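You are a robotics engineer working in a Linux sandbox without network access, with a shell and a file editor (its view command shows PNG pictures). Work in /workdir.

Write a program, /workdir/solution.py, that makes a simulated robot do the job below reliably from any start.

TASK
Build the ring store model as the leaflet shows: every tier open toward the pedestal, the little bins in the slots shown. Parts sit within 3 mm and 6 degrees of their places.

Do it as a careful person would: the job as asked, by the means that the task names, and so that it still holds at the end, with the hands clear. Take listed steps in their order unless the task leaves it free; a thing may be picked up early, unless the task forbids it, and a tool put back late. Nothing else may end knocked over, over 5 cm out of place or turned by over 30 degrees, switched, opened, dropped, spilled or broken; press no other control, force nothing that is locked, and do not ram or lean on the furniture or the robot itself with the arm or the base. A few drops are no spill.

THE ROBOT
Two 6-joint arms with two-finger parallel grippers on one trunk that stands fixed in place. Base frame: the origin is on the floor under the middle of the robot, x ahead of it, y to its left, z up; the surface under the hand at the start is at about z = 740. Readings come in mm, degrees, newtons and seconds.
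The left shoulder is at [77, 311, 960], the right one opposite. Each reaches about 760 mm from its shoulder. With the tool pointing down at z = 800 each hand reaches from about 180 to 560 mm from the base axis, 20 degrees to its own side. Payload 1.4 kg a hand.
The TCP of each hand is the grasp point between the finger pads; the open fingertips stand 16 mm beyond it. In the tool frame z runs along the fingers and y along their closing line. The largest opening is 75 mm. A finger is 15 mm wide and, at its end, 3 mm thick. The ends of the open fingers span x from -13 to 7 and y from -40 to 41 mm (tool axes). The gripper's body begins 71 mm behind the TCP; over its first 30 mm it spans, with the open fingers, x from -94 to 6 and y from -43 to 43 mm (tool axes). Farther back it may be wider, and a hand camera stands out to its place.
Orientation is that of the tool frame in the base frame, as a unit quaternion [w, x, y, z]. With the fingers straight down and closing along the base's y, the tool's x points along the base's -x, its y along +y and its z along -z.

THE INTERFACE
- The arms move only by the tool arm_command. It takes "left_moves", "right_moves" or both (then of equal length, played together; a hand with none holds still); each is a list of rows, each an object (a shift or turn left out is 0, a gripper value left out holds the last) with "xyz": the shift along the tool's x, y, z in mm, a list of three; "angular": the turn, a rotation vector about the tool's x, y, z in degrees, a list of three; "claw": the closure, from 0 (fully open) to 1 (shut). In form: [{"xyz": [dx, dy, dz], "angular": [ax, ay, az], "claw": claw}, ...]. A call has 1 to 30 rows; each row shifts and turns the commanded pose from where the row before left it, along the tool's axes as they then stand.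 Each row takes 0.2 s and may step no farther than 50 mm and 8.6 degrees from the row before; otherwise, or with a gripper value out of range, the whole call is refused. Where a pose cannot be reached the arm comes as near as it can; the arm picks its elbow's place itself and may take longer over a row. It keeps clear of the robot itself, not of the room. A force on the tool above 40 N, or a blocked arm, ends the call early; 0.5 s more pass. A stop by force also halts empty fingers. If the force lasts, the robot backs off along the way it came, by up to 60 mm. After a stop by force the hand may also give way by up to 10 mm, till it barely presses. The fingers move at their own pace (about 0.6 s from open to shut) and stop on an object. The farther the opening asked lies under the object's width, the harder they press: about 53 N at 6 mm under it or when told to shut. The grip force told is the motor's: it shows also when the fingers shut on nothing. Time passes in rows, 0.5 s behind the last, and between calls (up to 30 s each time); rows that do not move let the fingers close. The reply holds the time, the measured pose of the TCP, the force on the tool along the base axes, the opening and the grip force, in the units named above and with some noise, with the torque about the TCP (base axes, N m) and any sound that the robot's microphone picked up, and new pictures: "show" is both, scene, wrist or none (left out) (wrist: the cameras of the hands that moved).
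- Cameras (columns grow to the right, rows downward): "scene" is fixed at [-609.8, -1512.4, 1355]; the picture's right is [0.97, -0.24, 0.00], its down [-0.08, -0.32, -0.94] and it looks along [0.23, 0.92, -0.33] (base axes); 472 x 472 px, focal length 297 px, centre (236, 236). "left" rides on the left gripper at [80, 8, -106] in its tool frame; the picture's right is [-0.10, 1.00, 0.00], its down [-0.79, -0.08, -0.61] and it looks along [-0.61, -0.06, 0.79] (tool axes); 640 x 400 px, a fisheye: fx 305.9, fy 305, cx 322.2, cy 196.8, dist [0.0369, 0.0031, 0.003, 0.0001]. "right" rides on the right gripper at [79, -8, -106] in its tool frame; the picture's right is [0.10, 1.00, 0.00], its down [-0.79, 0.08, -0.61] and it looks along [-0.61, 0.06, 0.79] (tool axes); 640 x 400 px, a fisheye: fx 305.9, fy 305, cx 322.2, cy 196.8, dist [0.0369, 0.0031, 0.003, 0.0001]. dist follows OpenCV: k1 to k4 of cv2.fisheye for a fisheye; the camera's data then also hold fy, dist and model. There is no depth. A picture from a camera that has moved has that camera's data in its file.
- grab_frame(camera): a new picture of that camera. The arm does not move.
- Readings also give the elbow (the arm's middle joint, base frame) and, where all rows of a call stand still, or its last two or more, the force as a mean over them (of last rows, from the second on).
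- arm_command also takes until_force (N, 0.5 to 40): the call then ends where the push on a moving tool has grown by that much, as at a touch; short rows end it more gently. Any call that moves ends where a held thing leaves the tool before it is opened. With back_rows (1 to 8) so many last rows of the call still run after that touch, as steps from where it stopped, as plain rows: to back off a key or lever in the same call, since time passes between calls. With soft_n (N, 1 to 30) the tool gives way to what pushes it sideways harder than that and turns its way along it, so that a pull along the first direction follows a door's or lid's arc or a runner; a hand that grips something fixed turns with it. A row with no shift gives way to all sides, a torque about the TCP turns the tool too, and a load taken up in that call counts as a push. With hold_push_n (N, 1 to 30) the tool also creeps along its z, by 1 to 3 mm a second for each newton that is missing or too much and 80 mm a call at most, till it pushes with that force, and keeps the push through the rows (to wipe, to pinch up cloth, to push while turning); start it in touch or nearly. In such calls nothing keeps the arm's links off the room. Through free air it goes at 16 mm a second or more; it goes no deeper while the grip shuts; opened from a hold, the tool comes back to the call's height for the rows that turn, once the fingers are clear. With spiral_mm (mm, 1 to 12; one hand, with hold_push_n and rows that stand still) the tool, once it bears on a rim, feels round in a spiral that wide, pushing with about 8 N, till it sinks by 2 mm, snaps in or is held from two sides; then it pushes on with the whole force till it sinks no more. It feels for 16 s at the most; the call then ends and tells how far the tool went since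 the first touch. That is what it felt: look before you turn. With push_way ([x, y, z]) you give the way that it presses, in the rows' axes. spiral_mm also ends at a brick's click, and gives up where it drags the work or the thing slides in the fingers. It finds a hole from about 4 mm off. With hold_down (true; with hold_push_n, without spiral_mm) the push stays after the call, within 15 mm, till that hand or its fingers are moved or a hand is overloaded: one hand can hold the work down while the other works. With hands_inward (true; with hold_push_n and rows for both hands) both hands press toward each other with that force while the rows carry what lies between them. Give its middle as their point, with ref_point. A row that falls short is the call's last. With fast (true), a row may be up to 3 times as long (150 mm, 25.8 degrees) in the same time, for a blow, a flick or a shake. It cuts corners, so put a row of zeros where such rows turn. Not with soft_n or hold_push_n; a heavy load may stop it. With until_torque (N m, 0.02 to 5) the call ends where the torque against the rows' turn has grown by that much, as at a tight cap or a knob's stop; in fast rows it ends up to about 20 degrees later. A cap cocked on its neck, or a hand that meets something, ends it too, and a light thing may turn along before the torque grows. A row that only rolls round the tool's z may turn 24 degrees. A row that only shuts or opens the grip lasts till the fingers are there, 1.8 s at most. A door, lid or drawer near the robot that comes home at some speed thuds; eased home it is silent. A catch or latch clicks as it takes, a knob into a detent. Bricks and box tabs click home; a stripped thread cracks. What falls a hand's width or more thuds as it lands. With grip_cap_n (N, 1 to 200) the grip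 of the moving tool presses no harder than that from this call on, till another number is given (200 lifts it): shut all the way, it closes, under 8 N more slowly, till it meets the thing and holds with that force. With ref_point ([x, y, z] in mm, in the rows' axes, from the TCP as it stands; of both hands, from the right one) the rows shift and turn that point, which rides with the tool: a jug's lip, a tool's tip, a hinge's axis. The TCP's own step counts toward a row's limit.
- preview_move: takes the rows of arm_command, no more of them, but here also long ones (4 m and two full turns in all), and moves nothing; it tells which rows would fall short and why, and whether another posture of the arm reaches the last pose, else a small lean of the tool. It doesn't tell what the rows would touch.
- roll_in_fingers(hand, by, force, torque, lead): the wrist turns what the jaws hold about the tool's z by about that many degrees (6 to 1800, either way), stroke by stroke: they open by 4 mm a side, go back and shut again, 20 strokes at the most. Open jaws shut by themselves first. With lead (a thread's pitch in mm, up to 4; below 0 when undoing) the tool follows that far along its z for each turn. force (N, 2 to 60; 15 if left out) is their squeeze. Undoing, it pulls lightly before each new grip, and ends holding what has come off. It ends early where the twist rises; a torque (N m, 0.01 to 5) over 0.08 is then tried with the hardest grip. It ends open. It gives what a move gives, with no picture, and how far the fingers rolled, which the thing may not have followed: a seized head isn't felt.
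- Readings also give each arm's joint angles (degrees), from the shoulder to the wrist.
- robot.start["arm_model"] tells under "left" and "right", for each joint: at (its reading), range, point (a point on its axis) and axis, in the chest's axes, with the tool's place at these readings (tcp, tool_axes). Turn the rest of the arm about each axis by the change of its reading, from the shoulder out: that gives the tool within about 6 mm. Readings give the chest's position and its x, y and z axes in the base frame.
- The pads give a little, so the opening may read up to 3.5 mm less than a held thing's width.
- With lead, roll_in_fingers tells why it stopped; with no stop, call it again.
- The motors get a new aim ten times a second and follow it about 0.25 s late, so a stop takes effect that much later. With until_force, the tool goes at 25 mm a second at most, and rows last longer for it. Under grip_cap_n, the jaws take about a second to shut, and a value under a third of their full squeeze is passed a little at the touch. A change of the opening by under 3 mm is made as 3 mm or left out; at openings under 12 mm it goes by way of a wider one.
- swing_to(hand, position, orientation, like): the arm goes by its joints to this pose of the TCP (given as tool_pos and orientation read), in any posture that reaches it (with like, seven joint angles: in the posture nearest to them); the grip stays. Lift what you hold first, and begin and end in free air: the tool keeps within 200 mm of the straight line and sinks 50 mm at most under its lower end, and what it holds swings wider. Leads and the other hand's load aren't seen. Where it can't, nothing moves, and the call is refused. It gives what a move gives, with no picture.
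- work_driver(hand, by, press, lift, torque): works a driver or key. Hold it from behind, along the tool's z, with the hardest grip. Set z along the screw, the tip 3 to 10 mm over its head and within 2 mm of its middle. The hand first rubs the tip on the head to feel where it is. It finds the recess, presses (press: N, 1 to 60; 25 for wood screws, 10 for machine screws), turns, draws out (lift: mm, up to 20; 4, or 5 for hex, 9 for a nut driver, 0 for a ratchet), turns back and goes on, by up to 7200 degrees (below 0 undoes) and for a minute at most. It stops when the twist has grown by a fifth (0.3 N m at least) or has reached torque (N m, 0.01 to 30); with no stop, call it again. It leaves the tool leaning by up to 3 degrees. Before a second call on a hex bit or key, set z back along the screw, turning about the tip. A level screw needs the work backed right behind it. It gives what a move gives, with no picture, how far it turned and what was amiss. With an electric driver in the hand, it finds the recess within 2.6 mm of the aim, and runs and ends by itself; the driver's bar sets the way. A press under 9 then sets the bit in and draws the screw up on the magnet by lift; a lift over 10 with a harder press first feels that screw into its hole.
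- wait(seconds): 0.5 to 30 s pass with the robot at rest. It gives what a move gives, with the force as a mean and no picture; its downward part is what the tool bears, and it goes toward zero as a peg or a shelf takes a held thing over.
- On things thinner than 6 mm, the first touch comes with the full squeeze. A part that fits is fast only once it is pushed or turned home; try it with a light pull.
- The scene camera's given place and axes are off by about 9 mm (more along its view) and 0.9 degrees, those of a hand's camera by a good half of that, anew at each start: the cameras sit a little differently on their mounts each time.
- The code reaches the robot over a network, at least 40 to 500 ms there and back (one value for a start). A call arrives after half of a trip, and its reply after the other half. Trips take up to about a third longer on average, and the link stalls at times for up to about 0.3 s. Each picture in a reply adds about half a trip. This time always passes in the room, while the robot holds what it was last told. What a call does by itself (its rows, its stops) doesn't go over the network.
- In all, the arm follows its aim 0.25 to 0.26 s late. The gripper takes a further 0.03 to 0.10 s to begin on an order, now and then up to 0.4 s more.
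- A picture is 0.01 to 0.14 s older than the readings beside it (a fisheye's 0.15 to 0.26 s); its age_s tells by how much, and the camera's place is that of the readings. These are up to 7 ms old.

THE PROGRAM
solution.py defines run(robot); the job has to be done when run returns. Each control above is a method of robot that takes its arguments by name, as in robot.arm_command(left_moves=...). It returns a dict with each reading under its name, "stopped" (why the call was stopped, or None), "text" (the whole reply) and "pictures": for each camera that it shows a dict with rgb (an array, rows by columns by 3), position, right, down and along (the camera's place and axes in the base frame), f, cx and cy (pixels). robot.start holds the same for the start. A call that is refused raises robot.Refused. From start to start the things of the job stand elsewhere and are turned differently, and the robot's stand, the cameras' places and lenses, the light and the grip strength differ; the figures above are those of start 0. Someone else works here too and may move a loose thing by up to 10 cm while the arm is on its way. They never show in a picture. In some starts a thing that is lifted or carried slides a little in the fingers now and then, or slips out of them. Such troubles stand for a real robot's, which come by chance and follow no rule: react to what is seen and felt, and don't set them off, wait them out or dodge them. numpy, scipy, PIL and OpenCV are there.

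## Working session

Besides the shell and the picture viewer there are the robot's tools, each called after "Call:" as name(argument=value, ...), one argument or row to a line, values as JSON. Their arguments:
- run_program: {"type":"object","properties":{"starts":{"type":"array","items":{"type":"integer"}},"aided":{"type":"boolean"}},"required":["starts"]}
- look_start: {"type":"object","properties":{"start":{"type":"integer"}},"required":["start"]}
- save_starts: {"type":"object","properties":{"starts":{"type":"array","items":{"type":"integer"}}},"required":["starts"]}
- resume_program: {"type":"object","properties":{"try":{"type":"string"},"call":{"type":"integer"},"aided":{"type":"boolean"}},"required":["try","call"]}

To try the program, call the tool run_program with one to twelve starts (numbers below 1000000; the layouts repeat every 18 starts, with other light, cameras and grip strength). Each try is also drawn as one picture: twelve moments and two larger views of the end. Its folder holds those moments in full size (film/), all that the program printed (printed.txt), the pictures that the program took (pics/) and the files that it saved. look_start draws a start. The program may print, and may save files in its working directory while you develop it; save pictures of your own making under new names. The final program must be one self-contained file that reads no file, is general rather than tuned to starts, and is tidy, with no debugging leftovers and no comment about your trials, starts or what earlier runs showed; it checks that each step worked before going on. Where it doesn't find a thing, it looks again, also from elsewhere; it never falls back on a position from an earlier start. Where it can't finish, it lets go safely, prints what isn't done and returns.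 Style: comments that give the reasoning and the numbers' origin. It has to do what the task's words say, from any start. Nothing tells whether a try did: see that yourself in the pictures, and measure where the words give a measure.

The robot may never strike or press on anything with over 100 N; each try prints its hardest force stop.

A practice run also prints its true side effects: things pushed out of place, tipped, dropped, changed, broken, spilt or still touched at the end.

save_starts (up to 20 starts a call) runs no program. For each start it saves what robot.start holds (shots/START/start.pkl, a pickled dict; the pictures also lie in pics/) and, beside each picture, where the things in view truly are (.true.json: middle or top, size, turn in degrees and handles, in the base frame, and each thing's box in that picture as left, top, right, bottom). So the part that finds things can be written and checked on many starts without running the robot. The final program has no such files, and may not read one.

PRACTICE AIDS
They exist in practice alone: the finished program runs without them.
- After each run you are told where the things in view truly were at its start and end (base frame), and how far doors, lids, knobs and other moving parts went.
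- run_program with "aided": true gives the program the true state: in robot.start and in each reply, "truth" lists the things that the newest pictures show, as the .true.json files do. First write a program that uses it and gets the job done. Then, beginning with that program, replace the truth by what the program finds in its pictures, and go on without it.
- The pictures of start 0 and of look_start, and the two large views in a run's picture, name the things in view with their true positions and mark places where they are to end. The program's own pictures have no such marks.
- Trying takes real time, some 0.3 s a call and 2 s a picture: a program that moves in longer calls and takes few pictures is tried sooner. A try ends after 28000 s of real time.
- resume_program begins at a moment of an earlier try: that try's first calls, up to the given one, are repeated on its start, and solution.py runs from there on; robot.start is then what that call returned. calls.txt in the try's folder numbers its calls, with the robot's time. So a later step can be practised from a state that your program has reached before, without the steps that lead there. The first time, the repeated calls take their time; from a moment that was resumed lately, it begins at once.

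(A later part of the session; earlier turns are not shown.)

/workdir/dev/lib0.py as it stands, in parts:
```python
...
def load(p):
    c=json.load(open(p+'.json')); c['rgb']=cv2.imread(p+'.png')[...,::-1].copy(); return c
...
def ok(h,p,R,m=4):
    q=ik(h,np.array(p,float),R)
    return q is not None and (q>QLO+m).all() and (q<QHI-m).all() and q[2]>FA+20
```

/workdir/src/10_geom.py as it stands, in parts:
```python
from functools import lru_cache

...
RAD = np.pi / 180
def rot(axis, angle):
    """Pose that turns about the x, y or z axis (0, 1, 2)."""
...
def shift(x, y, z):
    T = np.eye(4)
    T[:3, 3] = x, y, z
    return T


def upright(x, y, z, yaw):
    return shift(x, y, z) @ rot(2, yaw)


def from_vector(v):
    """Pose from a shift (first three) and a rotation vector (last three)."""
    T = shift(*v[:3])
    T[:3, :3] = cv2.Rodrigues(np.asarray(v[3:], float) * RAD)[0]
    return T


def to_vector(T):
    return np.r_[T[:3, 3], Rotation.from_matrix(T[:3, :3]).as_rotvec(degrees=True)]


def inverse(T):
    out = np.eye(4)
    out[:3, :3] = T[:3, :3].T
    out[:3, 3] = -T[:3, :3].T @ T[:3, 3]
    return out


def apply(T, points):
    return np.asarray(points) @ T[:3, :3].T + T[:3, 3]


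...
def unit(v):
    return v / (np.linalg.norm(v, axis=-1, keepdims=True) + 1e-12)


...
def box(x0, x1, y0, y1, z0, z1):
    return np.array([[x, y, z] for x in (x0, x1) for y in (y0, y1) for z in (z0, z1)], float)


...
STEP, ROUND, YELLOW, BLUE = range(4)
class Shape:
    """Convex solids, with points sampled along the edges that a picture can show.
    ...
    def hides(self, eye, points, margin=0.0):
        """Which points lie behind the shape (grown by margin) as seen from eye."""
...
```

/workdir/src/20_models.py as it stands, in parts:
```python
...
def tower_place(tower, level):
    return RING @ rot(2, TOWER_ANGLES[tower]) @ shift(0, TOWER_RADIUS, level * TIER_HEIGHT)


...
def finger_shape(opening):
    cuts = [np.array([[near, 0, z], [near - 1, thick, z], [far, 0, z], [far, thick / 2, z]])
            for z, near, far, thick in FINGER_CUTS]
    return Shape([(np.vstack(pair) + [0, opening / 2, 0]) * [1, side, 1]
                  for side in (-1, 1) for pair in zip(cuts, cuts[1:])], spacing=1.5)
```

```bash
cd /workdir; cat > src/30_vision.py <<'E'


# ---------------------------------------------------------------------------
# Pictures, and fitting the shapes' edges to them
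# ---------------------------------------------------------------------------

class Picture:
    """A hand camera's fisheye picture. `pose` is the camera's; `cover` is what of the robot blocks its view."""

    def __init__(self, data, pose, cover=()):
        self.pose, self.cover = pose, list(cover)
        self.focal = np.array([data["f"], data["fy"]])
        self.centre = np.array([data["cx"], data["cy"]])
        self.dist = np.asarray(data["dist"])
        self.rgb = cv2.GaussianBlur(np.asarray(data["rgb"], np.float32), (0, 0), 0.6)
        # Most of a picture is plain, so the smaller steps between neighbours measure its grain.
        steps = np.diff(cv2.blur(self.rgb[:200, 100:-100], (1, 3)), axis=1)
        self.grain = max(np.percentile(np.sqrt((steps ** 2).mean(2)), 35), 0.3)

    def bulge(self, angle):
        return np.polyval([*self.dist[::-1], 1], angle * angle)

    def project(self, points):
        seen = apply(inverse(self.pose), points)
        off = np.hypot(seen[..., 0], seen[..., 1]) + 1e-9
        angle = np.arctan2(off, seen[..., 2])
        return self.centre + self.focal * seen[..., :2] * (angle * self.bulge(angle) / off)[..., None]

    def inside(self, pixels):
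        height, width = self.rgb.shape[:2]
        u, v = pixels[..., 0], pixels[..., 1]
        # The lens's circle of 345 px cuts off the corners.
        return ((u > 4) & (u < width - 5) & (v > 4) & (v < height - 5)
                & (np.linalg.norm(pixels - self.centre, axis=-1) < 335))

    def sample(self, pixels):
        pixels = pixels.astype(np.float32)
        return cv2.remap(self.rgb, pixels[..., 0], pixels[..., 1], cv2.INTER_LINEAR, borderMode=cv2.BORDER_REPLICATE)

    def shows(self, points, others=()):
        """Which points lie in the picture and behind neither the hand nor the others."""
        shown = self.inside(self.project(points))
        for shape, T in [*self.cover, *others]:
            back = inverse(T)
            shown[shown] = ~shape.hides(apply(back, self.pose[:3, 3]), apply(back, points[shown]), 0.6)
        return shown


class Edges:
    """The edge points of placed shapes (pairs of shape and pose) that a picture should show."""

    def __init__(self, picture, items, others=()):
        found = []
        for n, (shape, T) in enumerate(items):
            eye = apply(inverse(T), picture.pose[:3, 3])
            view = unit(eye - shape.points)
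            facing1, facing2 = np.sum(view * shape.normals1, 1), np.sum(view * shape.normals2, 1)
            outline = (shape.kinds == ROUND) | (shape.kinds == BLUE)
            i = np.flatnonzero(np.where(outline, facing1 * facing2 < 0, np.maximum(facing1, facing2) > 0.03))
            outward = unit(shape.normals1[i] + shape.normals2[i])
            lifted = shape.points[i] + 0.25 * outward
            keep = ~shape.hides(eye, lifted)
            # An outline must have none of its own shape behind it.
            behind = lifted + 80 * unit(lifted - eye)
            if (shape.kinds == BLUE).any():
                keep &= ~shape.hides(eye, behind)
            keep[keep] = picture.shows(apply(T, lifted[keep]), [*items[:n], *items[n + 1:], *others])
            i, R = i[keep], T[:3, :3].T
            found.append((apply(T, shape.points[i]), shape.tangents[i] @ R, outward[keep] @ R, shape.kinds[i]))
        self.picture = picture
        self.points, self.tangents, outward, self.kinds = map(np.concatenate, zip(*found))
        self.pixels = picture.project(self.points)
        self.along = unit(picture.project(self.points + 0.2 * self.tangents) - self.pixels)
        across = self.along[:, ::-1] * [-1, 1]
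        out = np.sum((picture.project(self.points + 0.2 * outward) - self.pixels) * across, 1)
        self.across = across * np.where(out < 0, -1, 1)[:, None]

    def __len__(self):
        return len(self.points)

    def peaks(self, reach):
        """Across each edge point, every half pixel within reach: where an edge lies and how strong it is."""
        offsets = np.arange(-reach - 2.5, reach + 2.6, 0.5)
        line = self.pixels[:, None] + offsets[None, :, None] * self.across[:, None]
        profile = sum(self.picture.sample(line + a * self.along[:, None]) for a in (-1.5, 0, 1.5)) / 3
        step = profile[:, 5:-3] - profile[:, 3:-5]
        y = profile @ np.float32([0.7, 0.7, -1.1])
        ridge = (y[:, 3:-5] + y[:, 4:-4] + y[:, 5:-3]) / 3 - (y[:, :-8] + y[:, 8:]) / 2
        kinds = self.kinds[:, None]
        strength = np.where(kinds == YELLOW, ridge, np.where(kinds == BLUE, (step[..., 0] - step[..., 2]) / 2,
                                                             np.sqrt((step * step).mean(2)))).clip(0)
        a, b, c = strength[:, :-2], strength[:, 1:-1], strength[:, 2:]
        peak = (b > a) & (b >= c)
        where = offsets[5:-5] + np.where(peak, 0.25 * (a - c) / np.minimum(a - 2 * b + c, -1e-6), 0)
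        b = np.where(peak, b, 0)
        # A peak counts as far as it stands out of the grain and compares with the strongest near it.
        worth = b ** 2 / (b ** 2 + (4 * self.picture.grain) ** 2) * np.sqrt(b / (b.max(1, keepdims=True) + 1e-6))
        return where, worth

    def slopes(self, frame):
        """Pixels across each edge per mm and degree that the shapes move in the frame's axes."""
        G = np.stack([np.sum((self.picture.project(self.points + 0.05 * axis) - self.pixels) * self.across, 1)
                      for axis in frame[:3, :3].T], 1) / 0.05
        return np.hstack([G, np.cross(apply(inverse(frame), self.points), G) * RAD])


Fit = namedtuple("Fit", "move score count information")


def track(picture, items, others, frame, slack, reaches=(6, 3, 2)):
    """Moves the items as one body onto the picture's edges.

    `slack` is how far they may be off (mm and degrees, in the frame's axes).
    The score is the share of their edge points that the picture confirms.
    """
    prior = np.diag(1 / np.asarray(slack, float) ** 2)
    x, move = np.zeros(6), np.eye(4)
    for reach in reaches:
        edges = Edges(picture, [(shape, move @ T) for shape, T in items], others)
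        if len(edges) < 12:
            return Fit(np.eye(4), 0.0, 0, np.zeros((6, 6)))
        where, worth = edges.peaks(reach)
        J, step = edges.slopes(frame @ shift(*x[:3])), np.zeros(6)
        for width in np.geomspace(reach / 2, max(reach / 5, 0.6), 8):
            miss = where - (J @ step)[:, None]
            share = worth * np.exp(-0.5 * (miss / width) ** 2)
            total = share.sum(1)
            miss = (share * miss).sum(1) / (total + 1e-9)
            weight = total / (total + 0.15) / (2 * width) ** 2
            information = (J.T * weight) @ J
            step += np.linalg.solve(information + prior, (J.T * weight) @ miss - prior @ (x + step))
        x += step
        move = frame @ from_vector(x) @ inverse(frame)
    return Fit(move, float(np.mean(total / (total + 0.15))), len(edges), information)


def search(picture, items, others, frame, spans, steps):
    """The best move of the items on a grid of small shifts and turns; tracking alone can lock onto a wrong edge."""
    edges = Edges(picture, items, others)
    if len(edges) < 12:
        return np.eye(4), 0.0
    grid = np.stack(np.meshgrid(*[np.arange(-a, a + 1e-6, b) for a, b in zip(spans, steps)]), -1).reshape(-1, 6)
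    some = slice(None, None, 1 + len(edges) // 250)
    offsets = grid.astype(np.float32) @ edges.slopes(frame)[some].T.astype(np.float32)
    reach = int(min(np.abs(offsets).max() + 3, 45))
    worth = edges.peaks(reach)[1][some].astype(np.float32)
    table = np.minimum(6 * cv2.GaussianBlur(worth, (0, 0), 2.4, sigmaY=0.01), 1)
    table -= 0.5 * table.mean(1, keepdims=True)
    columns = np.clip(np.rint((offsets + reach) * 2).astype(int), 0, table.shape[1] - 1)
    scores = table[np.arange(len(table)), columns].mean(1)
    return frame @ from_vector(grid[scores.argmax()]) @ inverse(frame), float(scores.max())
E
sed -i 's/^from functools import lru_cache$/from collections import namedtuple\nfrom functools import lru_cache/' src/10_geom.py
cat > src/40_arm.py <<'E'


# ---------------------------------------------------------------------------
# The arms
# ---------------------------------------------------------------------------

# Link lengths and joint ranges are those of robot.start["arm_model"]; its third joint is fixed.
SIDES = {"left": 1, "right": -1}
UPPER_ARM, FOREARM, FOREARM_BEND = 264.0, np.hypot(245, 60), np.arctan2(60, 245) / RAD
JOINT_LOW = np.array([-148, -88, 2, -88, 2, -118.0])
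JOINT_HIGH = np.array([173, 118, 175, 88, 178, 118.0])
WRIST_TO_TCP = np.array([44, 0, 166.3])
CAMERA_MOUNTS = {"left": from_vector([79.39, 8.05, -106.06, -28.47, -31.33, 91.73]),
                 "right": from_vector([79.48, -7.88, -107.52, -30.59, -27.7, 81.06])}
OPEN = 75.0
# Degrees by which friction keeps each joint behind its command (measured in free air).
FRICTION_LAG = np.array([0.3, 1.2, 0.75, 0.65, 0.57, 0.6])
HAND_BODY = Shape([box(-102, 13, -63, 63, -95, -54)], spacing=50)


def arm_frames(side, q):
    """Poses of the elbow, the wrist and the tool at these joint angles."""
    shoulder = shift(60, 300 * side, 960) @ rot(2, -side * q[0]) @ shift(20, 0, 0) @ rot(1, q[1])
    elbow = shoulder @ shift(0, 0, UPPER_ARM) @ rot(1, q[2] - 90)
    wrist = elbow @ shift(245, 0, 60) @ rot(1, q[3])
    flange = wrist @ shift(74, 0, 0) @ rot(2, side * (q[4] - 90)) @ rot(0, -side * q[5]) @ rot(1, 90)
    return elbow, wrist, flange @ shift(*WRIST_TO_TCP)


def tool_pose(side, q):
    return arm_frames(side, q)[2]


def joint_angles(side, T):
    """Joint angles (elbow up) for one tool pose or a stack of them; NaN out of reach."""
    R = T[..., :3, :3]
    x, y, z = np.moveaxis(T[..., :3, 3] - R @ WRIST_TO_TCP - [60, 300 * side, 960], -1, 0)
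    turn = np.arctan2(y, x)
    c, s = np.cos(turn), np.sin(turn)

    def in_arm_plane(v):
        return c * v[..., 0] + s * v[..., 1], c * v[..., 1] - s * v[..., 0], v[..., 2]

    (zx, zy, zz), (_, yy, _), (_, xy, _) = (in_arm_plane(R[..., :, k]) for k in (2, 1, 0))
    dip, swing, roll = np.arctan2(-zz, zx), np.arcsin(np.clip(zy, -1, 1)), np.arctan2(xy, yy)
    out, up = np.hypot(x, y) - 20 - 74 * np.cos(dip), z + 74 * np.sin(dip)
    span = np.hypot(out, up)
    with np.errstate(invalid="ignore"):
        elbow = np.arccos((UPPER_ARM ** 2 + FOREARM ** 2 - span ** 2) / (2 * UPPER_ARM * FOREARM))
        rise = np.arccos((UPPER_ARM ** 2 + span ** 2 - FOREARM ** 2) / (2 * UPPER_ARM * span))
    q1, q2 = 90 - (np.arctan2(up, out) + rise) / RAD, 180 - elbow / RAD + FOREARM_BEND
    return np.stack([-side * turn / RAD, q1, q2, dip / RAD - q1 - q2 + 90, 90 + side * swing / RAD,
                     -side * roll / RAD], -1)


def joint_room(q):
    """Degrees left to the nearest joint limit; the stretched elbow counts as one, 20 degrees early."""
    room = np.minimum(q - JOINT_LOW, JOINT_HIGH - q).min(-1)
    return np.nan_to_num(np.minimum(room, q[..., 2] - FOREARM_BEND - 20), nan=-99)


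def hand_down(yaw, pitch=0.0, roll=0.0):
    """Fingers down, the camera on the side opposite to yaw; a pitch swings the camera down."""
    return rot(2, yaw) @ rot(1, -pitch) @ rot(0, roll) @ rot(1, 180)


class Arm:
    """One arm, with a model of where its hand truly is.

    `errors` holds the joints' zero offsets (6), the share of a joint's lag behind
    its command that the link lags again (6), the camera's mount (6) and the
    shoulder's seat (6). `eye` is the camera's pose as seen from the fingers.
    """

    def __init__(self, robot, name):
        self.robot, self.name, self.side = robot, name, SIDES[name]
        self.errors = np.zeros(24)
        self.eye = CAMERA_MOUNTS[name]
        self.lag = np.array([-FRICTION_LAG, FRICTION_LAG])
        self.read(robot.start)
        self.aim = self.q.copy()

    def read(self, reply):
        # Joint angles come in tenths of a degree; the tool's place, in tenths of a mm, refines them.
        q = np.delete(np.array(reply[self.name + "_joint angles"], float), 2)
        place = tool_pose(self.side, q)[:3, 3]
        J = np.array([tool_pose(self.side, q + 0.01 * e)[:3, 3] - place for e in np.eye(6)]).T / 0.01
        miss = reply[self.name + "_tool_pos"] - place
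        self.q = q + J.T @ np.linalg.solve(J @ J.T + 4 * np.eye(3), miss)
        self.width = reply[self.name + "_gripper_width"]
        self.force = np.array(reply[self.name + "_contact_force"])
        self.reply = reply

    def seat(self, errors):
        middle = shift(60, 300 * self.side, 920)
        return middle @ from_vector(errors[18:]) @ inverse(middle)

    def camera_pose(self, q, lag, errors):
        tool = tool_pose(self.side, q + errors[:6] + errors[6:12] * lag)
        return self.seat(errors) @ tool @ CAMERA_MOUNTS[self.name] @ from_vector(errors[12:18])

    def hand_at(self, q):
        return self.camera_pose(q, 0, self.errors) @ inverse(self.eye)

    @property
    def hand(self):
        return self.camera_pose(self.q, self.aim - self.q, self.errors) @ inverse(self.eye)

    def joints_for(self, hand):
        """Readings at which the hand truly has this pose (or each of a stack)."""
        mount = CAMERA_MOUNTS[self.name] @ from_vector(self.errors[12:18])
        tool = inverse(self.seat(self.errors)) @ hand @ self.eye @ inverse(mount)
        return joint_angles(self.side, tool) - self.errors[:6]

    def picture(self):
        """The picture that came with the last reply."""
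        hand = self.hand
        cover = [(finger_shape(round(self.width)), hand), (HAND_BODY, hand)]
        return Picture(self.reply["pictures"][self.name], hand @ self.eye, cover)

    def command(self, aims, opening=None, look=False, **options):
        """Sends the arm through these joint aims, a row each. Returns why it was stopped, if it was."""
        rows, last = [], tool_pose(self.side, self.aim)
        for aim in aims:
            pose = tool_pose(self.side, aim)
            step = to_vector(inverse(last) @ pose)
            rows.append({"xyz": step[:3].tolist(), "angular": step[3:].tolist()})
            last = pose
        if opening is not None:
            rows[0]["claw"] = float(np.clip(1 - opening / OPEN, 0, 1))
        # A picture is up to 0.26 s old, so the arm first stands still for two rows.
        rows += [{"xyz": [0, 0, 0]}] * 2 * look
        for i in range(0, len(rows), 30):
            if look and i + 30 >= len(rows):
                options["show"] = "wrist"
            self.read(self.robot.arm_command(**{self.name + "_moves": rows[i:i + 30]}, **options))
            if self.reply["stopped"]:
                self.aim = self.q.copy()
                return self.reply["stopped"]
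        self.aim = np.array(aims[-1])
        return None

    def follow(self, path, pace=40.0, **options):
        """Moves along a path of joint readings at `pace` mm a row, each joint's command leading by its lag."""
        aims, q, aim = [], self.q, self.aim
        for goal in path:
            step = np.abs(goal - q)
            reach = np.linalg.norm(tool_pose(self.side, goal)[:3, 3] - tool_pose(self.side, q)[:3, 3])
            count = int(np.ceil(max(reach / pace, step.sum() / (0.25 * pace + 1), step.max() / (0.12 * pace + 1), 1)))
            lag = np.where(goal > q, self.lag[1], self.lag[0])
            lead = np.where(step > 0.03, lag * (1 - self.errors[6:12]), aim - q)
            aims += [q + (goal - q) * (k + 1) / count + lead for k in range(count)]
            q, aim = goal, aims[-1]
        return self.command(self.split(aims), **options)

    def split(self, aims):
        """Adds aims wherever a row would pass the limits of 50 mm and 8.6 degrees."""
        out, last = [], self.aim
        for aim in aims:
            step = to_vector(inverse(tool_pose(self.side, last)) @ tool_pose(self.side, aim))
            count = int(max(np.linalg.norm(step[:3]) / 46, np.linalg.norm(step[3:]) / 8)) + 1
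            out += [last + (aim - last) * (k + 1) / count for k in range(count)]
            last = aim
        return out

    def line(self, goal, pace=15.0, **options):
        """Moves the hand straight to a pose."""
        start = self.hand_at(self.q)
        step = to_vector(inverse(start) @ goal)
        count = int(np.linalg.norm(step[:3]) / max(pace, 10)) + 1
        path = self.joints_for(np.array([start @ from_vector(step * (k + 1) / count) for k in range(count)]))
        if joint_room(path).min() < -5:
            raise Failed("a straight move leaves the arm's reach")
        return self.follow(path, pace, **options)

    def reset_aim(self):
        """After a touch the commanded pose is not known exactly; a swing on the spot sets it anew."""
        T = tool_pose(self.side, self.aim)
        x, y, z, w = Rotation.from_matrix(T[:3, :3]).as_quat()
        self.read(self.robot.swing_to(hand=self.name, position=T[:3, 3].tolist(), orientation=[w, x, y, z],
                                      like=np.insert(self.q, 2, 0).tolist()))


class Failed(Exception):
    pass
E
cat > dev/dev.py <<'E'
import glob,pickle,json,sys,os,time
for _f in sorted(glob.glob('/workdir/src/[1-4]*.py')): exec(compile(open(_f).read(),_f,'exec'))
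exec(open('/workdir/dev/draw.py').read())
E
cat > dev/draw.py <<'E'
np.set_printoptions(precision=2,suppress=True,linewidth=170)
def draw(pic,groups,crop=None,size=None,k=2,gain=True):
    """groups: list of (items, others); flipped upright"""
    if crop is None: crop=(0,0,640,400)
    if isinstance(crop,str):
        a=np.vstack([pic.project(apply(T,sh.corners)) for sh,T in groups[0][0]]); c=(a.min(0)+a.max(0))/2; h=int((a.max(0)-a.min(0)).max()/2*float(crop)+8); crop=(int(c[0])-h,int(c[1])-h,int(c[0])+h,int(c[1])+h)
    if size: k=size/(crop[2]-crop[0])
    w,h=int(round((crop[2]-crop[0])*k)),int(round((crop[3]-crop[1])*k))
    M=np.array([[-k,0,k*crop[2]],[0,-k,k*crop[3]]],float)
    im=cv2.warpAffine(pic.rgb[...,::-1].copy(),M,(w,h),flags=cv2.INTER_CUBIC)
    im=np.clip(im*(235/max(np.percentile(im,99),1) if gain else 1),0,255).astype(np.uint8)
    for j,(items,others) in enumerate(groups):
        if not items: continue
        for p in Edges(pic,items,others).pixels@M[:,:2].T+M[:,2]: cv2.circle(im,(int(p[0]*16),int(p[1]*16)),10,[(0,0,255),(0,200,0),(255,0,255),(0,255,255)][j%4],-1,cv2.LINE_AA,4)
    return im
def label(im,t):
    cv2.putText(im,t,(4,16),0,.5,(0,0,0),3); cv2.putText(im,t,(4,16),0,.5,(0,255,255),1); return im
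def mosaic(ims,cols,name='/workdir/pics/a.png'):
    ims=list(ims)
    while len(ims)%cols: ims.append(np.zeros_like(ims[0]))
    cv2.imwrite(name,np.vstack([np.hstack(ims[i:i+cols]) for i in range(0,len(ims),cols)]))
E
cat > /tmp/t.py <<'E'
exec(open('/workdir/dev/dev.py').read())
rng=np.random.default_rng(0)
for s in (1,-1):
    Q=rng.uniform([-60,-10,50,-60,40,-110],[60,50,120,60,140,110],(200,6)); T=np.array([tool_pose(s,q) for q in Q]); print(np.nanpercentile(np.abs(joint_angles(s,T)-Q).max(1),[50,90,100]))
print({k:(len(v.points),len(v.planes)) for k,v in SHAPES.items()})
ims=[]
for n in range(6):
    st=pickle.load(open(f'shots/{n}/start.pkl','rb'))
    for h in SIDES:
        pic=Picture(st['pictures'][h],CAMERA_MOUNTS[h]); f=[(finger_shape(75),np.eye(4))]; o=[(Shape([box(-102,16,-70,70,-95,-45)],spacing=50),np.eye(4))]; t=time.time()
        D,s=search(pic,f,o,np.eye(4),(12,10,12,0,0,0),(1.5,1,1.5,1,1,1)); F=track(pic,[(f[0][0],D)],o,D,(3,3,3,.4,.4,.4),(4,3,2)); print(to_vector(F.move@D),round(s,2),round(F.score,2),F.count,time.time()-t)
E
python /tmp/t.py
cat > solution.py <<'E'
def run(robot):
    import os
    print(os.getcwd(), os.path.exists('/workdir/dev/dev.py'), os.cpu_count())
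    print(open('/workdir/dev/dev.py').read()[:40])
E
```

```text
[0. 0. 0.]
[0. 0. 0.]
{'base': (1788, 216), 'tier': (1600, 172), 'bin': (610, 20), 'beam': (460, 30), 'sign': (642, 12), 'pedestal': (924, 92), 'figure': (886, 108)}
[ 2.72 -1.91 -1.42  0.73  0.5   0.73] 0.55 0.82 204 0.03516030311584473
[ 3.21  2.39  0.82 -0.71  0.86 -0.03] 0.37 0.75 211 0.02021312713623047
[-3.67 -0.53 -4.01 -0.02  0.46 -0.02] 0.39 0.77 166 0.021177053451538086
[-1.69  1.09 10.79  0.32  0.49 -0.48] 0.48 0.78 234 0.02073383331298828
[ 0.72 -4.75 -3.76  0.82  0.6   0.24] 0.42 0.77 185 0.020302772521972656
[-1.23 -1.55 -4.85 -0.3   0.49 -0.45] 0.57 0.82 172 0.019814014434814453
[ 6.7   4.1  -5.03 -0.25  0.97  0.18] 0.49 0.73 218 0.022902727127075195
[-5.37 -2.51  5.85 -0.12  0.66 -0.11] 0.45 0.75 198 0.02198052406311035
[ 1.03  4.24 -0.16  0.23  0.47 -0.11] 0.49 0.81 202 0.020990371704101562
[ 1.06  1.81 -5.82  0.06  0.92 -0.68] 0.45 0.71 178 0.02131366729736328
[ 4.43 -5.58  3.77  0.3   0.8   0.42] 0.52 0.76 229 0.02170872688293457
[ 1.44 -8.65 -8.23  0.46  0.54  0.18] 0.44 0.77 169 0.020147085189819336
```

Call:
run_program(
  starts=[3],
)

```text
start 3: the program ran to its end; ended at 0 s after 0 calls; force stops 0; side effects: none; picture: runs/009_start3/film.png
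truly, at the start (base frame, mm): model base middle [445.0, -10.0, 751.0], turned -90.0 degrees; rack tier middle [274.0, 192.0, 762.0], turned -3.0 degrees; rack tier middle [277.0, 62.0, 762.0], turned -81.0 degrees; rack tier middle [289.0, 434.0, 762.0], turned 105.0 degrees; model bin middle [275.0, -49.0, 755.0], turned 60.0 degrees; model bin middle [598.0, -246.0, 755.0], turned -18.0 degrees; rack tier middle [305.0, 305.0, 762.0], turned 178.0 degrees; rack tier middle [365.0, 198.0, 762.0], turned 144.0 degrees; rack tier middle [372.0, 407.0, 762.0], turned -5.0 degrees; model bin middle [295.0, -347.0, 755.0], turned 83.0 degrees; model bin middle [441.0, -361.0, 755.0], turned 70.0 degrees; rack tier middle [685.0, 313.0, 762.0], turned 143.0 degrees; rack tier middle [467.0, 280.0, 762.0], turned 65.0 degrees; rack tier middle [471.0, 431.0, 762.0], turned 53.0 degrees; model bin middle [365.0, -230.0, 755.0], turned 61.0 degrees; model bin middle [595.0, -163.0, 755.0], turned -166.0 degrees
truly, at the end (base frame, mm): model base middle [445.0, -10.0, 751.0], turned -90.0 degrees; rack tier middle [274.0, 192.0, 762.0], turned -3.0 degrees; rack tier middle [277.0, 62.0, 762.0], turned -81.0 degrees; rack tier middle [289.0, 434.0, 762.0], turned 105.0 degrees; model bin middle [275.0, -49.0, 755.0], turned 60.0 degrees; model bin middle [598.0, -246.0, 755.0], turned -18.0 degrees; rack tier middle [305.0, 305.0, 762.0], turned 178.0 degrees; rack tier middle [365.0, 198.0, 762.0], turned 144.0 degrees; rack tier middle [372.0, 407.0, 762.0], turned -5.0 degrees; model bin middle [295.0, -347.0, 755.0], turned 83.0 degrees; model bin middle [441.0, -361.0, 755.0], turned 70.0 degrees; rack tier middle [685.0, 313.0, 762.0], turned 143.0 degrees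; rack tier middle [467.0, 280.0, 762.0], turned 65.0 degrees; rack tier middle [471.0, 431.0, 762.0], turned 53.0 degrees; model bin middle [365.0, -230.0, 755.0], turned 61.0 degrees; model bin middle [595.0, -163.0, 755.0], turned -166.0 degrees
/workdir/runs/009_start3 True 2
import glob,pickle,json,sys,os,time
for
```

```bash
cd /workdir
cat > dev/ph.py <<'E'
exec(open('/workdir/dev/dev.py').read())
X3=pickle.load(open('/workdir/dev/x3.pkl','rb'))
EYE={'left':inverse(from_vector([6.52,4.09,-4.47,-.27,.87,.08]))@CAMERA_MOUNTS['left'],'right':inverse(from_vector([-5.23,-2.63,5.14,-.18,.37,-.16]))@CAMERA_MOUNTS['right']}
BASE=upright(445,-10,752,-90); IMS=[]
def arm3(robot,h):
    a=Arm(robot,h); a.errors=X3[h].copy(); a.eye=EYE[h]; return a
def say(a,tag,goal=None):
    r=a.reply; print(tag,'t',r['t'],'err',None if goal is None else (a.hand[:3,3]-goal[:3,3]).round(1),'f',a.force,'w',a.width,r[a.name+'_finger_force'],r['stopped'],[l for l in r['text'].split('\n') if not l.startswith(('left_','right_','chest','t:','left j','right j'))])
def joint(a,T,**k):
    q=a.joints_for(T); assert joint_room(q)>0,q; return a.follow([q],**k)
def locate(a,kind,T,others=(),span=8):
    pic=a.picture(); sh=SHAPES[kind]; fr=T@shift(*sh.centre)
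    D,s=search(pic,[(sh,T)],others,fr,(span,span,span/2,0,0,6),(1.3,1.3,2,1,1,3)); T=D@T
    F=track(pic,[(sh,T)],others,T@shift(*sh.centre),(3,3,3,.5,.5,3),(4,3,2)); T=F.move@T
    IMS.append(label(draw(pic,[([(sh,T)],others)],'1.4',400),f'{kind} {F.score:.2f}')); return T,F
def held(a,kind,G,others=(),wide=True):
    pic=a.picture(); sh=SHAPES[kind]; T=a.hand@G
    if wide: D,s=search(pic,[(sh,T)],others,a.hand,(4,2,4,0,4,0),(1,1,1,1,2,1)); T=D@T
    F=track(pic,[(sh,T)],others,a.hand,(2,1,2,.7,2,.7),(3,2,2)); return inverse(a.hand)@F.move@T,F
def site(a,items,others,frame,wide=True):
    pic=a.picture(); D=np.eye(4)
    if wide: D,s=search(pic,items,others,frame,(5,5,4,0,0,0),(1,1,2,1,1,1))
    F=track(pic,[(s,D@T) for s,T in items],others,D@frame,(3,3,3,.5,.5,.5),(4,3,2)); return F.move@D,F
def done(name='m'):
    if IMS: mosaic(IMS,4,name+'.png')
E
cat > solution.py <<'E'
exec(open('/workdir/dev/ph.py').read())
def run(robot):
    a=arm3(robot,'left'); r=arm3(robot,'right')
    joint(r,shift(280,-400,980)@hand_down(0,10))
    T=upright(277,62,740,-81)@shift(0,5.5,0); G=shift(0,0,36)@hand_down(90,20)@shift(7,0,0)
    joint(a,shift(0,0,150)@T@G); a.reset_aim()
    a.line(shift(0,0,45)@T@G,30,look=True); T,F=locate(a,'tier',T); print(to_vector(T))
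    a.line(shift(0,0,25)@T@G,15,look=True); T,F=locate(a,'tier',T); print(to_vector(T))
    a.line(T@G,8,look=True); say(a,'down',T@G); T,F=locate(a,'tier',T); print(to_vector(inverse(T@G)@a.hand))
    a.command([a.aim],opening=0); say(a,'shut')
    a.line(shift(0,0,30)@T@G,10,look=True); say(a,'up'); H,F=held(a,'tier',inverse(G)); print('held',to_vector(H@G),F.score)
    IMS.append(draw(a.picture(),[([(SHAPES['tier'],a.hand@H)],())],'1.4',400))
    a.line(shift(0,0,120)@T@G,30); B=BASE; P=tower_place(0,0)
    joint(a,shift(0,0,100)@B@P@inverse(H))
    for z in (30,9,9,9):
        if z==9 and a.hand[2,3]<810: a.line(shift(0,0,25)@B@P@inverse(H),10)
        goal=shift(0,0,z)@B@P@inverse(H); a.line(goal,10,look=True); say(a,'hover',goal)
        H,F=held(a,'tier',H,wide=False); D,F2=site(a,[(SHAPES['base'],B)],[(SHAPES['tier'],a.hand@H)],B@P); B=D@B
        print(' held',to_vector(H@G),round(F.score,2),'base',to_vector(inverse(BASE@P)@B@P),round(F2.score,2),'rel',to_vector(inverse(B@P)@a.hand@H))
        IMS.append(draw(a.picture(),[([(SHAPES['tier'],a.hand@H)],()),([(SHAPES['base'],B)],[(SHAPES['tier'],a.hand@H)])],'1.7',400))
    pickle.dump(dict(aim=a.aim,H=H,B=B,G=G),open('/workdir/dev/st.pkl','wb')); done()
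E
```

```text
(no output)
```

Call:
run_program(
  starts=[3],
)

```text
start 3: the program ran to its end; ended at 40 s after 16 calls; force stops 0; side effects: none; picture: runs/010_start3/film.png
truly, at the start (base frame, mm): model base middle [445.0, -10.0, 751.0], turned -90.0 degrees; rack tier middle [274.0, 192.0, 762.0], turned -3.0 degrees; rack tier middle [277.0, 62.0, 762.0], turned -81.0 degrees; rack tier middle [289.0, 434.0, 762.0], turned 105.0 degrees; model bin middle [275.0, -49.0, 755.0], turned 60.0 degrees; model bin middle [598.0, -246.0, 755.0], turned -18.0 degrees; rack tier middle [305.0, 305.0, 762.0], turned 178.0 degrees; rack tier middle [365.0, 198.0, 762.0], turned 144.0 degrees; rack tier middle [372.0, 407.0, 762.0], turned -5.0 degrees; model bin middle [295.0, -347.0, 755.0], turned 83.0 degrees; model bin middle [441.0, -361.0, 755.0], turned 70.0 degrees; rack tier middle [685.0, 313.0, 762.0], turned 143.0 degrees; rack tier middle [467.0, 280.0, 762.0], turned 65.0 degrees; rack tier middle [471.0, 431.0, 762.0], turned 53.0 degrees; model bin middle [365.0, -230.0, 755.0], turned 61.0 degrees; model bin middle [595.0, -163.0, 755.0], turned -166.0 degrees
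truly, at the end (base frame, mm): model base middle [445.0, -10.0, 751.0], turned -90.0 degrees; rack tier middle [274.0, 192.0, 762.0], turned -3.0 degrees; rack tier middle [267.0, 72.0, 762.0], turned -91.0 degrees; model bin middle [275.0, -49.0, 755.0], turned 60.0 degrees; model bin middle [598.0, -246.0, 755.0], turned -18.0 degrees; rack tier middle [305.0, 305.0, 762.0], turned 178.0 degrees; rack tier middle [365.0, 198.0, 762.0], turned 144.0 degrees; rack tier middle [372.0, 407.0, 762.0], turned -5.0 degrees; model bin middle [295.0, -347.0, 755.0], turned 83.0 degrees; model bin middle [441.0, -361.0, 755.0], turned 70.0 degrees; rack tier middle [685.0, 313.0, 762.0], turned 143.0 degrees; rack tier middle [467.0, 280.0, 762.0], turned 65.0 degrees; rack tier middle [471.0, 431.0, 762.0], turned 53.0 degrees; model bin middle [365.0, -230.0, 755.0], turned 61.0 degrees; model bin middle [595.0, -163.0, 755.0], turned -166.0 degrees; model bin middle [527.0, -383.0, 755.0], turned -92.0 degrees
[282.72  62.33 737.16  -0.22  -0.06 -81.14]
[281.98  62.5  737.29  -0.34  -0.15 -81.24]
down t 14.9 err [ 0.2  4.8 21.6] f [-0.4 -1.3  4. ] w 75.1 0.1 None ["left hand out of reach, approached as far as the arm can: row 1 (row 1: the arm would meet the robot's body; short by 6.0 mm and 1.0 degrees)"]
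[ -7.     2.79 -20.31  -0.79   0.24  -0.18]
shut t 17.1 err None f [-1.3 -0.3  4.6] w 55.6 53.3 None []
up t 19.4 err None f [-0.8  0.7  0.1] w 0.0 40.5 stopped in row 4 (left hand): the held thing left the tool; the commanded pose is now the measured one ['stopped in row 4 (left hand): the held thing left the tool; the commanded pose is now the measured one']
held [ 1.98  1.88  4.44 -0.89 -4.14 -1.01] 0.392709528860612
hover t 29.8 err [-0.4 -1.1  0.3] f [1.  0.7 1.4] w 0.0 40.0 None []
 held [ 1.68  1.84  4.81 -0.52 -4.12  0.02] 0.33 base [ 1.37  0.33  0.37  0.1  -0.22 -0.15] 0.78 rel [-0.12 -1.04 29.62 -0.4  -0.33 -0.75]
hover t 32.1 err [0.8 0.5 0.7] f [-1.   1.2  2.6] w 0.0 40.4 None []
 held [ 2.2   1.62  3.66 -0.6  -2.57 -0.38] 0.36 base [ 0.66  0.67  0.04  0.11 -0.18 -0.16] 0.8 rel [ 1.28 -1.12 10.81 -1.58 -0.61  0.34]
hover t 35.7 err [1.6 0.7 1.4] f [-0.1  0.   2.7] w 0.0 40.2 None []
 held [ 2.14  2.14  2.44 -0.89 -3.14 -1.01] 0.37 base [ 1.08  0.84  0.29  0.25 -0.27 -0.07] 0.8 rel [-0.46  1.68 11.39  0.53 -0.2   0.63]
hover t 39.7 err [ 0.9 -0.2 -0. ] f [ 0.1 -0.3  3. ] w 0.0 40.0 None []
 held [ 0.74  1.76  4.27 -0.22 -2.39 -0.31] 0.38 base [ 0.64  1.25 -0.04  0.17 -0.21 -0.04] 0.8 rel [ 2.04  1.52  7.85 -0.83 -0.65 -0.86]
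```

```bash
cd /workdir; cat > solution.py <<'E'
exec(open('/workdir/dev/ph.py').read())
def run(robot):
    a=arm3(robot,'left'); r=arm3(robot,'right')
    joint(r,shift(330,-250,950)@hand_down(110,40),look=True); p=[r.picture()]
    joint(r,shift(330,-200,900)@hand_down(120,35),look=True); p.append(r.picture())
    joint(r,shift(280,-450,980)@hand_down(0,10))
    joint(a,shift(330,250,950)@hand_down(-110,40),look=True); p.append(a.picture())
    joint(a,shift(330,400,900)@hand_down(-90,40),look=True); p.append(a.picture())
    ims=[]
    for q in p:
        im=draw(q,[],k=1.5)
        ims.append(im)
    pickle.dump([(q.rgb,q.pose,q.focal,q.centre,q.dist) for q in p],open('body.pkl','wb'))
    mosaic(ims,2,'m.png')
    joint(a,shift(330,100,950)@hand_down(0,0)); a.reset_aim()
    T0=tool_pose(1,a.aim)
    def rows(Ts):
        out=[];last=T0
        for T in Ts: s=to_vector(inverse(last)@T); out.append({'xyz':s[:3].tolist(),'angular':s[3:].tolist()}); last=T
        return out
    x=robot.preview_move(left_moves=rows([shift(x,60,780)@hand_down(0,20) for x in (330,300,280,260,240,220,300,200)])); print(x)
    x=robot.preview_move(left_moves=rows([shift(330,60,780)@hand_down(0,20)])); print(x)
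E
```

```text
(no output)
```

Call:
run_program(
  starts=[3],
)

```text
start 3: the program crashed; ended at 0 s after 0 calls; force stops 0; side effects: none; picture: runs/011_start3/film.png
truly, at the start (base frame, mm): model base middle [445.0, -10.0, 751.0], turned -90.0 degrees; rack tier middle [274.0, 192.0, 762.0], turned -3.0 degrees; rack tier middle [277.0, 62.0, 762.0], turned -81.0 degrees; rack tier middle [289.0, 434.0, 762.0], turned 105.0 degrees; model bin middle [275.0, -49.0, 755.0], turned 60.0 degrees; model bin middle [598.0, -246.0, 755.0], turned -18.0 degrees; rack tier middle [305.0, 305.0, 762.0], turned 178.0 degrees; rack tier middle [365.0, 198.0, 762.0], turned 144.0 degrees; rack tier middle [372.0, 407.0, 762.0], turned -5.0 degrees; model bin middle [295.0, -347.0, 755.0], turned 83.0 degrees; model bin middle [441.0, -361.0, 755.0], turned 70.0 degrees; rack tier middle [685.0, 313.0, 762.0], turned 143.0 degrees; rack tier middle [467.0, 280.0, 762.0], turned 65.0 degrees; rack tier middle [471.0, 431.0, 762.0], turned 53.0 degrees; model bin middle [365.0, -230.0, 755.0], turned 61.0 degrees; model bin middle [595.0, -163.0, 755.0], turned -166.0 degrees
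truly, at the end (base frame, mm): model base middle [445.0, -10.0, 751.0], turned -90.0 degrees; rack tier middle [274.0, 192.0, 762.0], turned -3.0 degrees; rack tier middle [277.0, 62.0, 762.0], turned -81.0 degrees; rack tier middle [289.0, 434.0, 762.0], turned 105.0 degrees; model bin middle [275.0, -49.0, 755.0], turned 60.0 degrees; model bin middle [598.0, -246.0, 755.0], turned -18.0 degrees; rack tier middle [305.0, 305.0, 762.0], turned 178.0 degrees; rack tier middle [365.0, 198.0, 762.0], turned 144.0 degrees; rack tier middle [372.0, 407.0, 762.0], turned -5.0 degrees; model bin middle [295.0, -347.0, 755.0], turned 83.0 degrees; model bin middle [441.0, -361.0, 755.0], turned 70.0 degrees; rack tier middle [685.0, 313.0, 762.0], turned 143.0 degrees; rack tier middle [467.0, 280.0, 762.0], turned 65.0 degrees; rack tier middle [471.0, 431.0, 762.0], turned 53.0 degrees; model bin middle [365.0, -230.0, 755.0], turned 61.0 degrees; model bin middle [595.0, -163.0, 755.0], turned -166.0 degrees
Traceback (most recent call last):
  File "solution.py", line 4, in run
    joint(r,shift(330,-250,950)@hand_down(110,40),look=True); p=[r.picture()]
    ~~~~~^^^^^^^^^^^^^^^^^^^^^^^^^^^^^^^^^^^^^^^^^^^^^^^^^^^
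  File "<string>", line 10, in joint
AssertionError: [  -4.     13.22  100.03   88.4    52.09 -120.07]
```

View /workdir/runs/011_start3/m.png

```text
The path /workdir/runs/011_start3/m.png does not exist. Please provide a valid path.
```

```bash
cd /workdir; python - <<'E'
exec(open('/workdir/dev/dev.py').read())
for s,T in [(-1,shift(330,-200,950)@hand_down(100,10)),(-1,shift(360,-100,900)@hand_down(130,20)),(1,shift(360,100,900)@hand_down(-130,20)),(1,shift(300,380,880)@hand_down(-90,20)),(1,shift(350,150,980)@hand_down(-125,5,20))]: print(joint_angles(s,T),joint_room(joint_angles(s,T)))
E
python - <<'E'
s=open('/workdir/solution.py').read()
s=s.replace("shift(330,-250,950)@hand_down(110,40)","shift(330,-200,950)@hand_down(100,10)").replace("shift(330,-200,900)@hand_down(120,35)","shift(360,-100,900)@hand_down(130,20)").replace("shift(330,250,950)@hand_down(-110,40)","shift(360,100,900)@hand_down(-130,20)").replace("shift(330,400,900)@hand_down(-90,40)","shift(300,380,880)@hand_down(-90,20)")
open('/workdir/solution.py','w').write(s)
E
```

```text
[ 23.13   3.74 106.41  67.55  80.26 -76.68] 20.445840254422706
[ 31.25  22.57  94.62  65.98  70.24 -99.3 ] 18.69791918855603
[ 31.25  22.57  94.62  65.98  70.24 -99.3 ] 18.69791918855603
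[ -21.7     3.5   123.33   60.83   71.47 -112.96] 5.042793610665015
[ 32.16  -6.52 113.27  53.42  84.33 -90.97] 27.02925166937392
```

Call:
run_program(
  starts=[3],
)

```text
start 3: the program ran to its end; ended at 32 s after 9 calls; force stops 0; side effects: none; picture: runs/012_start3/film.png
truly, at the start (base frame, mm): model base middle [445.0, -10.0, 751.0], turned -90.0 degrees; rack tier middle [274.0, 192.0, 762.0], turned -3.0 degrees; rack tier middle [277.0, 62.0, 762.0], turned -81.0 degrees; rack tier middle [289.0, 434.0, 762.0], turned 105.0 degrees; model bin middle [275.0, -49.0, 755.0], turned 60.0 degrees; model bin middle [598.0, -246.0, 755.0], turned -18.0 degrees; rack tier middle [305.0, 305.0, 762.0], turned 178.0 degrees; rack tier middle [365.0, 198.0, 762.0], turned 144.0 degrees; rack tier middle [372.0, 407.0, 762.0], turned -5.0 degrees; model bin middle [295.0, -347.0, 755.0], turned 83.0 degrees; model bin middle [441.0, -361.0, 755.0], turned 70.0 degrees; rack tier middle [685.0, 313.0, 762.0], turned 143.0 degrees; rack tier middle [467.0, 280.0, 762.0], turned 65.0 degrees; rack tier middle [471.0, 431.0, 762.0], turned 53.0 degrees; model bin middle [365.0, -230.0, 755.0], turned 61.0 degrees; model bin middle [595.0, -163.0, 755.0], turned -166.0 degrees
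truly, at the end (base frame, mm): model base middle [445.0, -10.0, 751.0], turned -90.0 degrees; rack tier middle [274.0, 192.0, 762.0], turned -3.0 degrees; rack tier middle [277.0, 62.0, 762.0], turned -81.0 degrees; rack tier middle [289.0, 434.0, 762.0], turned 105.0 degrees; model bin middle [275.0, -49.0, 755.0], turned 60.0 degrees; model bin middle [598.0, -246.0, 755.0], turned -18.0 degrees; rack tier middle [305.0, 305.0, 762.0], turned 178.0 degrees; rack tier middle [365.0, 198.0, 762.0], turned 144.0 degrees; rack tier middle [372.0, 407.0, 762.0], turned -5.0 degrees; model bin middle [295.0, -347.0, 755.0], turned 83.0 degrees; model bin middle [441.0, -361.0, 755.0], turned 70.0 degrees; rack tier middle [685.0, 313.0, 762.0], turned 143.0 degrees; rack tier middle [467.0, 280.0, 762.0], turned 65.0 degrees; rack tier middle [471.0, 431.0, 762.0], turned 53.0 degrees; model bin middle [365.0, -230.0, 755.0], turned 61.0 degrees; model bin middle [595.0, -163.0, 755.0], turned -166.0 degrees
{'stopped': None, 'text': "left hand would fall short: row 3, 4, 5, 6, 7, 8 (row 3: the arm would meet the robot's body; short by 21.0 mm and 0.0 degrees; no clear posture reaches the last pose from here; it does with the tool turned by [-10.0, 11.0, -4.0] degrees about the base axes)", 'left hand would fall short': "row 3, 4, 5, 6, 7, 8 (row 3: the arm would meet the robot's body; short by 21.0 mm and 0.0 degrees; no clear posture reaches the last pose from here; it does with the tool turned by [-10.0, 11.0, -4.0] degrees about the base axes)", 'pictures': {}}
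{'stopped': None, 'text': 'every row is in reach', 'every row is in reach': '', 'pictures': {}}
```

View /workdir/runs/012_start3/m.png

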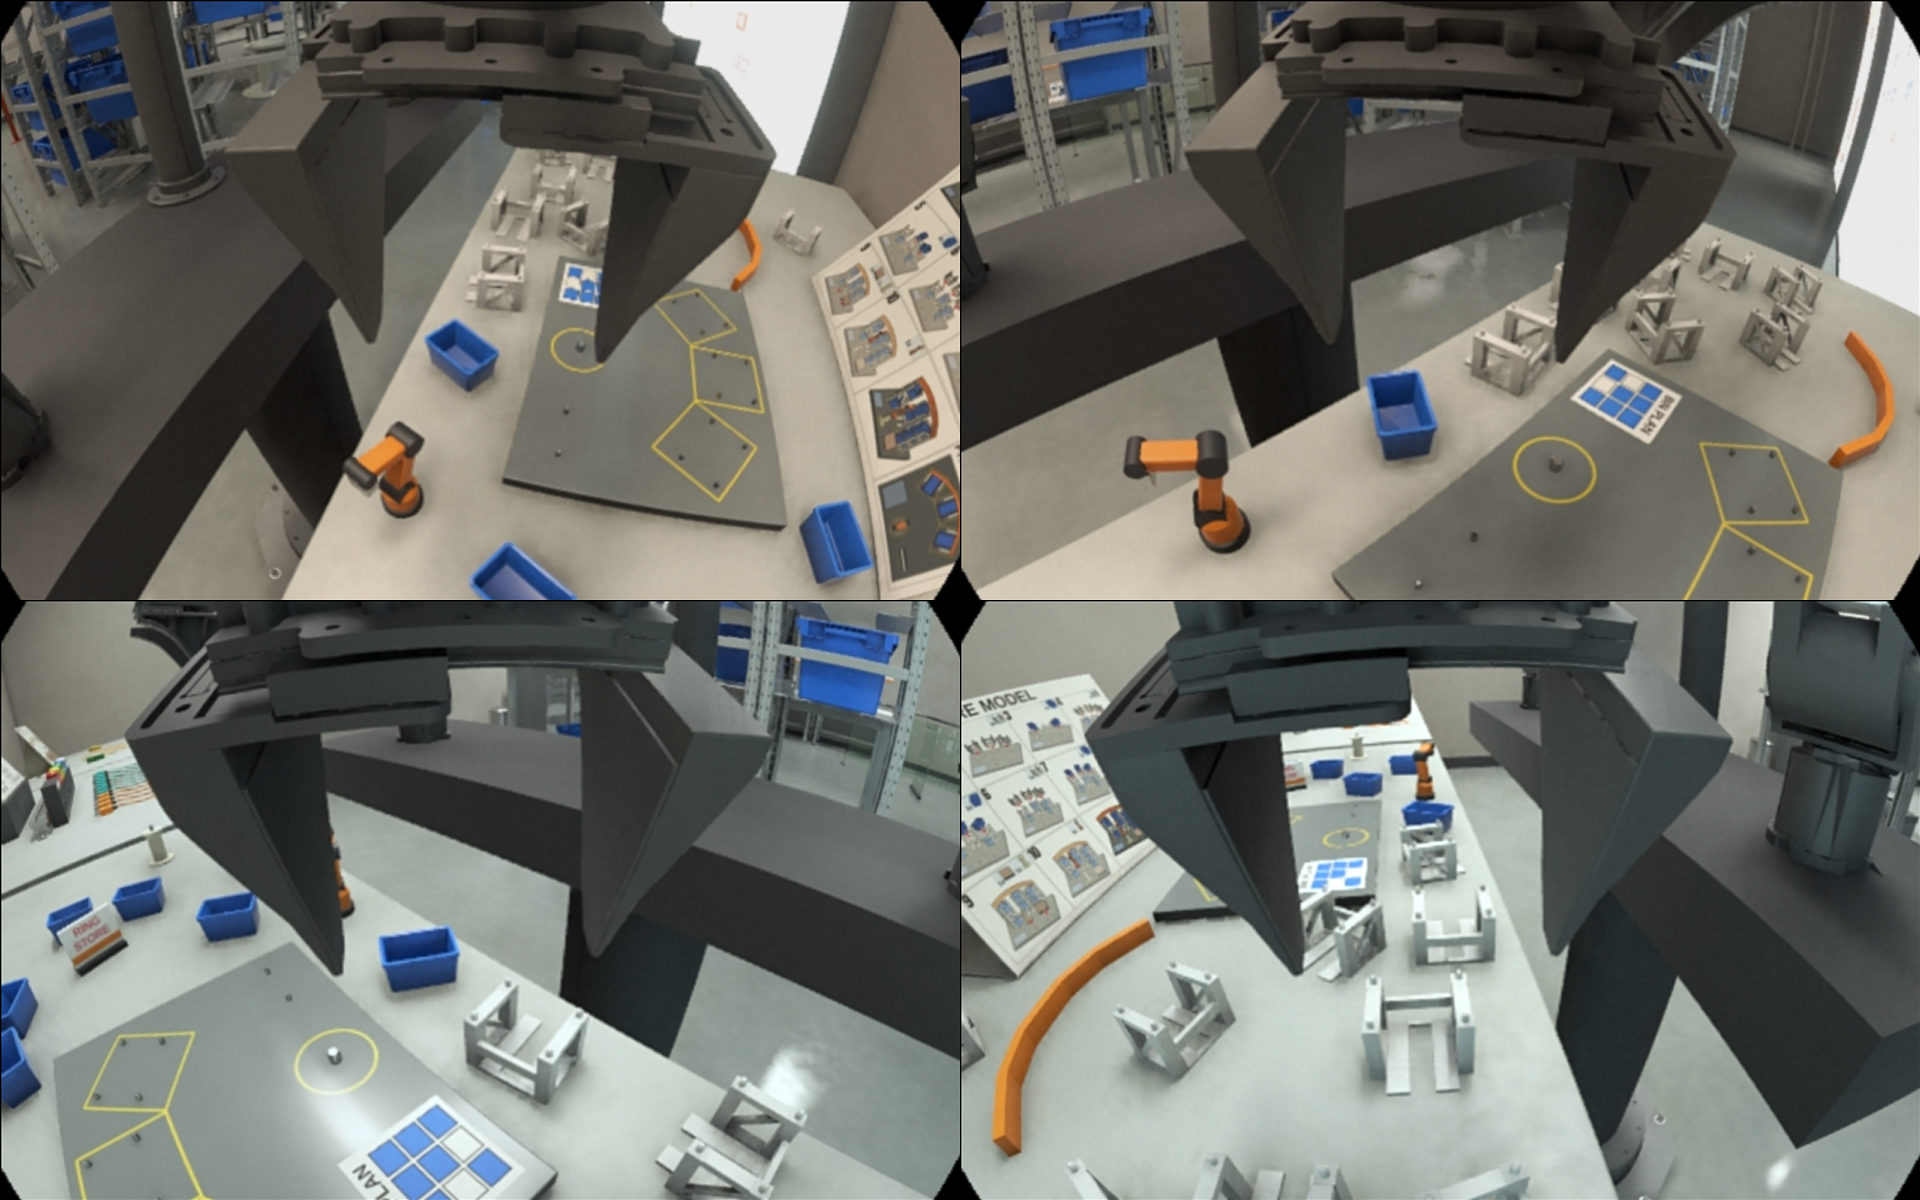

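```bash
cd /workdir; cat > solution.py <<'E'
exec(open('/workdir/dev/ph.py').read())
import re
def run(robot):
    a=arm3(robot,'left'); r=arm3(robot,'right')
    joint(r,shift(250,-600,980)@hand_down(-50,10))
    joint(a,shift(380,250,950)@hand_down(0,0)); a.reset_aim()
    T0=tool_pose(1,a.aim)
    def rows(Ts):
        out=[];last=T0
        for T in Ts: s=to_vector(inverse(last)@T); out.append({'xyz':s[:3].tolist(),'angular':s[3:].tolist()}); last=T
        return out
    rng=np.random.default_rng(0); out=[]
    while len(out)<260:
        y=rng.uniform(-260,680); z=rng.choice([765,780,810,850,900,960,1020]); R=hand_down(rng.uniform(-170,150),rng.uniform(-20,40))
        xs=np.arange(360,130,-8.); Ts=np.array([shift(x,y,z)@R for x in xs]); ok=joint_room(joint_angles(1,Ts))>2
        if ok.sum()<12: continue
        i=np.argmax(ok); j=i+np.argmin(np.r_[ok[i:],False]); Ts=Ts[i:j]
        if len(Ts)<12: continue
        q0=joint_angles(1,T0); q1=joint_angles(1,Ts[0]); pre=[tool_pose(1,(q0+q1)/2)]
        try: t=robot.preview_move(left_moves=rows(pre+list(Ts)))['text']
        except robot.Refused as e: print(e); continue
        m=re.search(r'\(row (\d+): ([^;]*)',t); out.append((Ts,None if not m else int(m.group(1))-2,None if not m else m.group(2)))
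    pickle.dump(out,open('/workdir/dev/keep.pkl','wb'))
    import collections; print(collections.Counter(o[2] for o in out))
E
```

```text
(no output)
```

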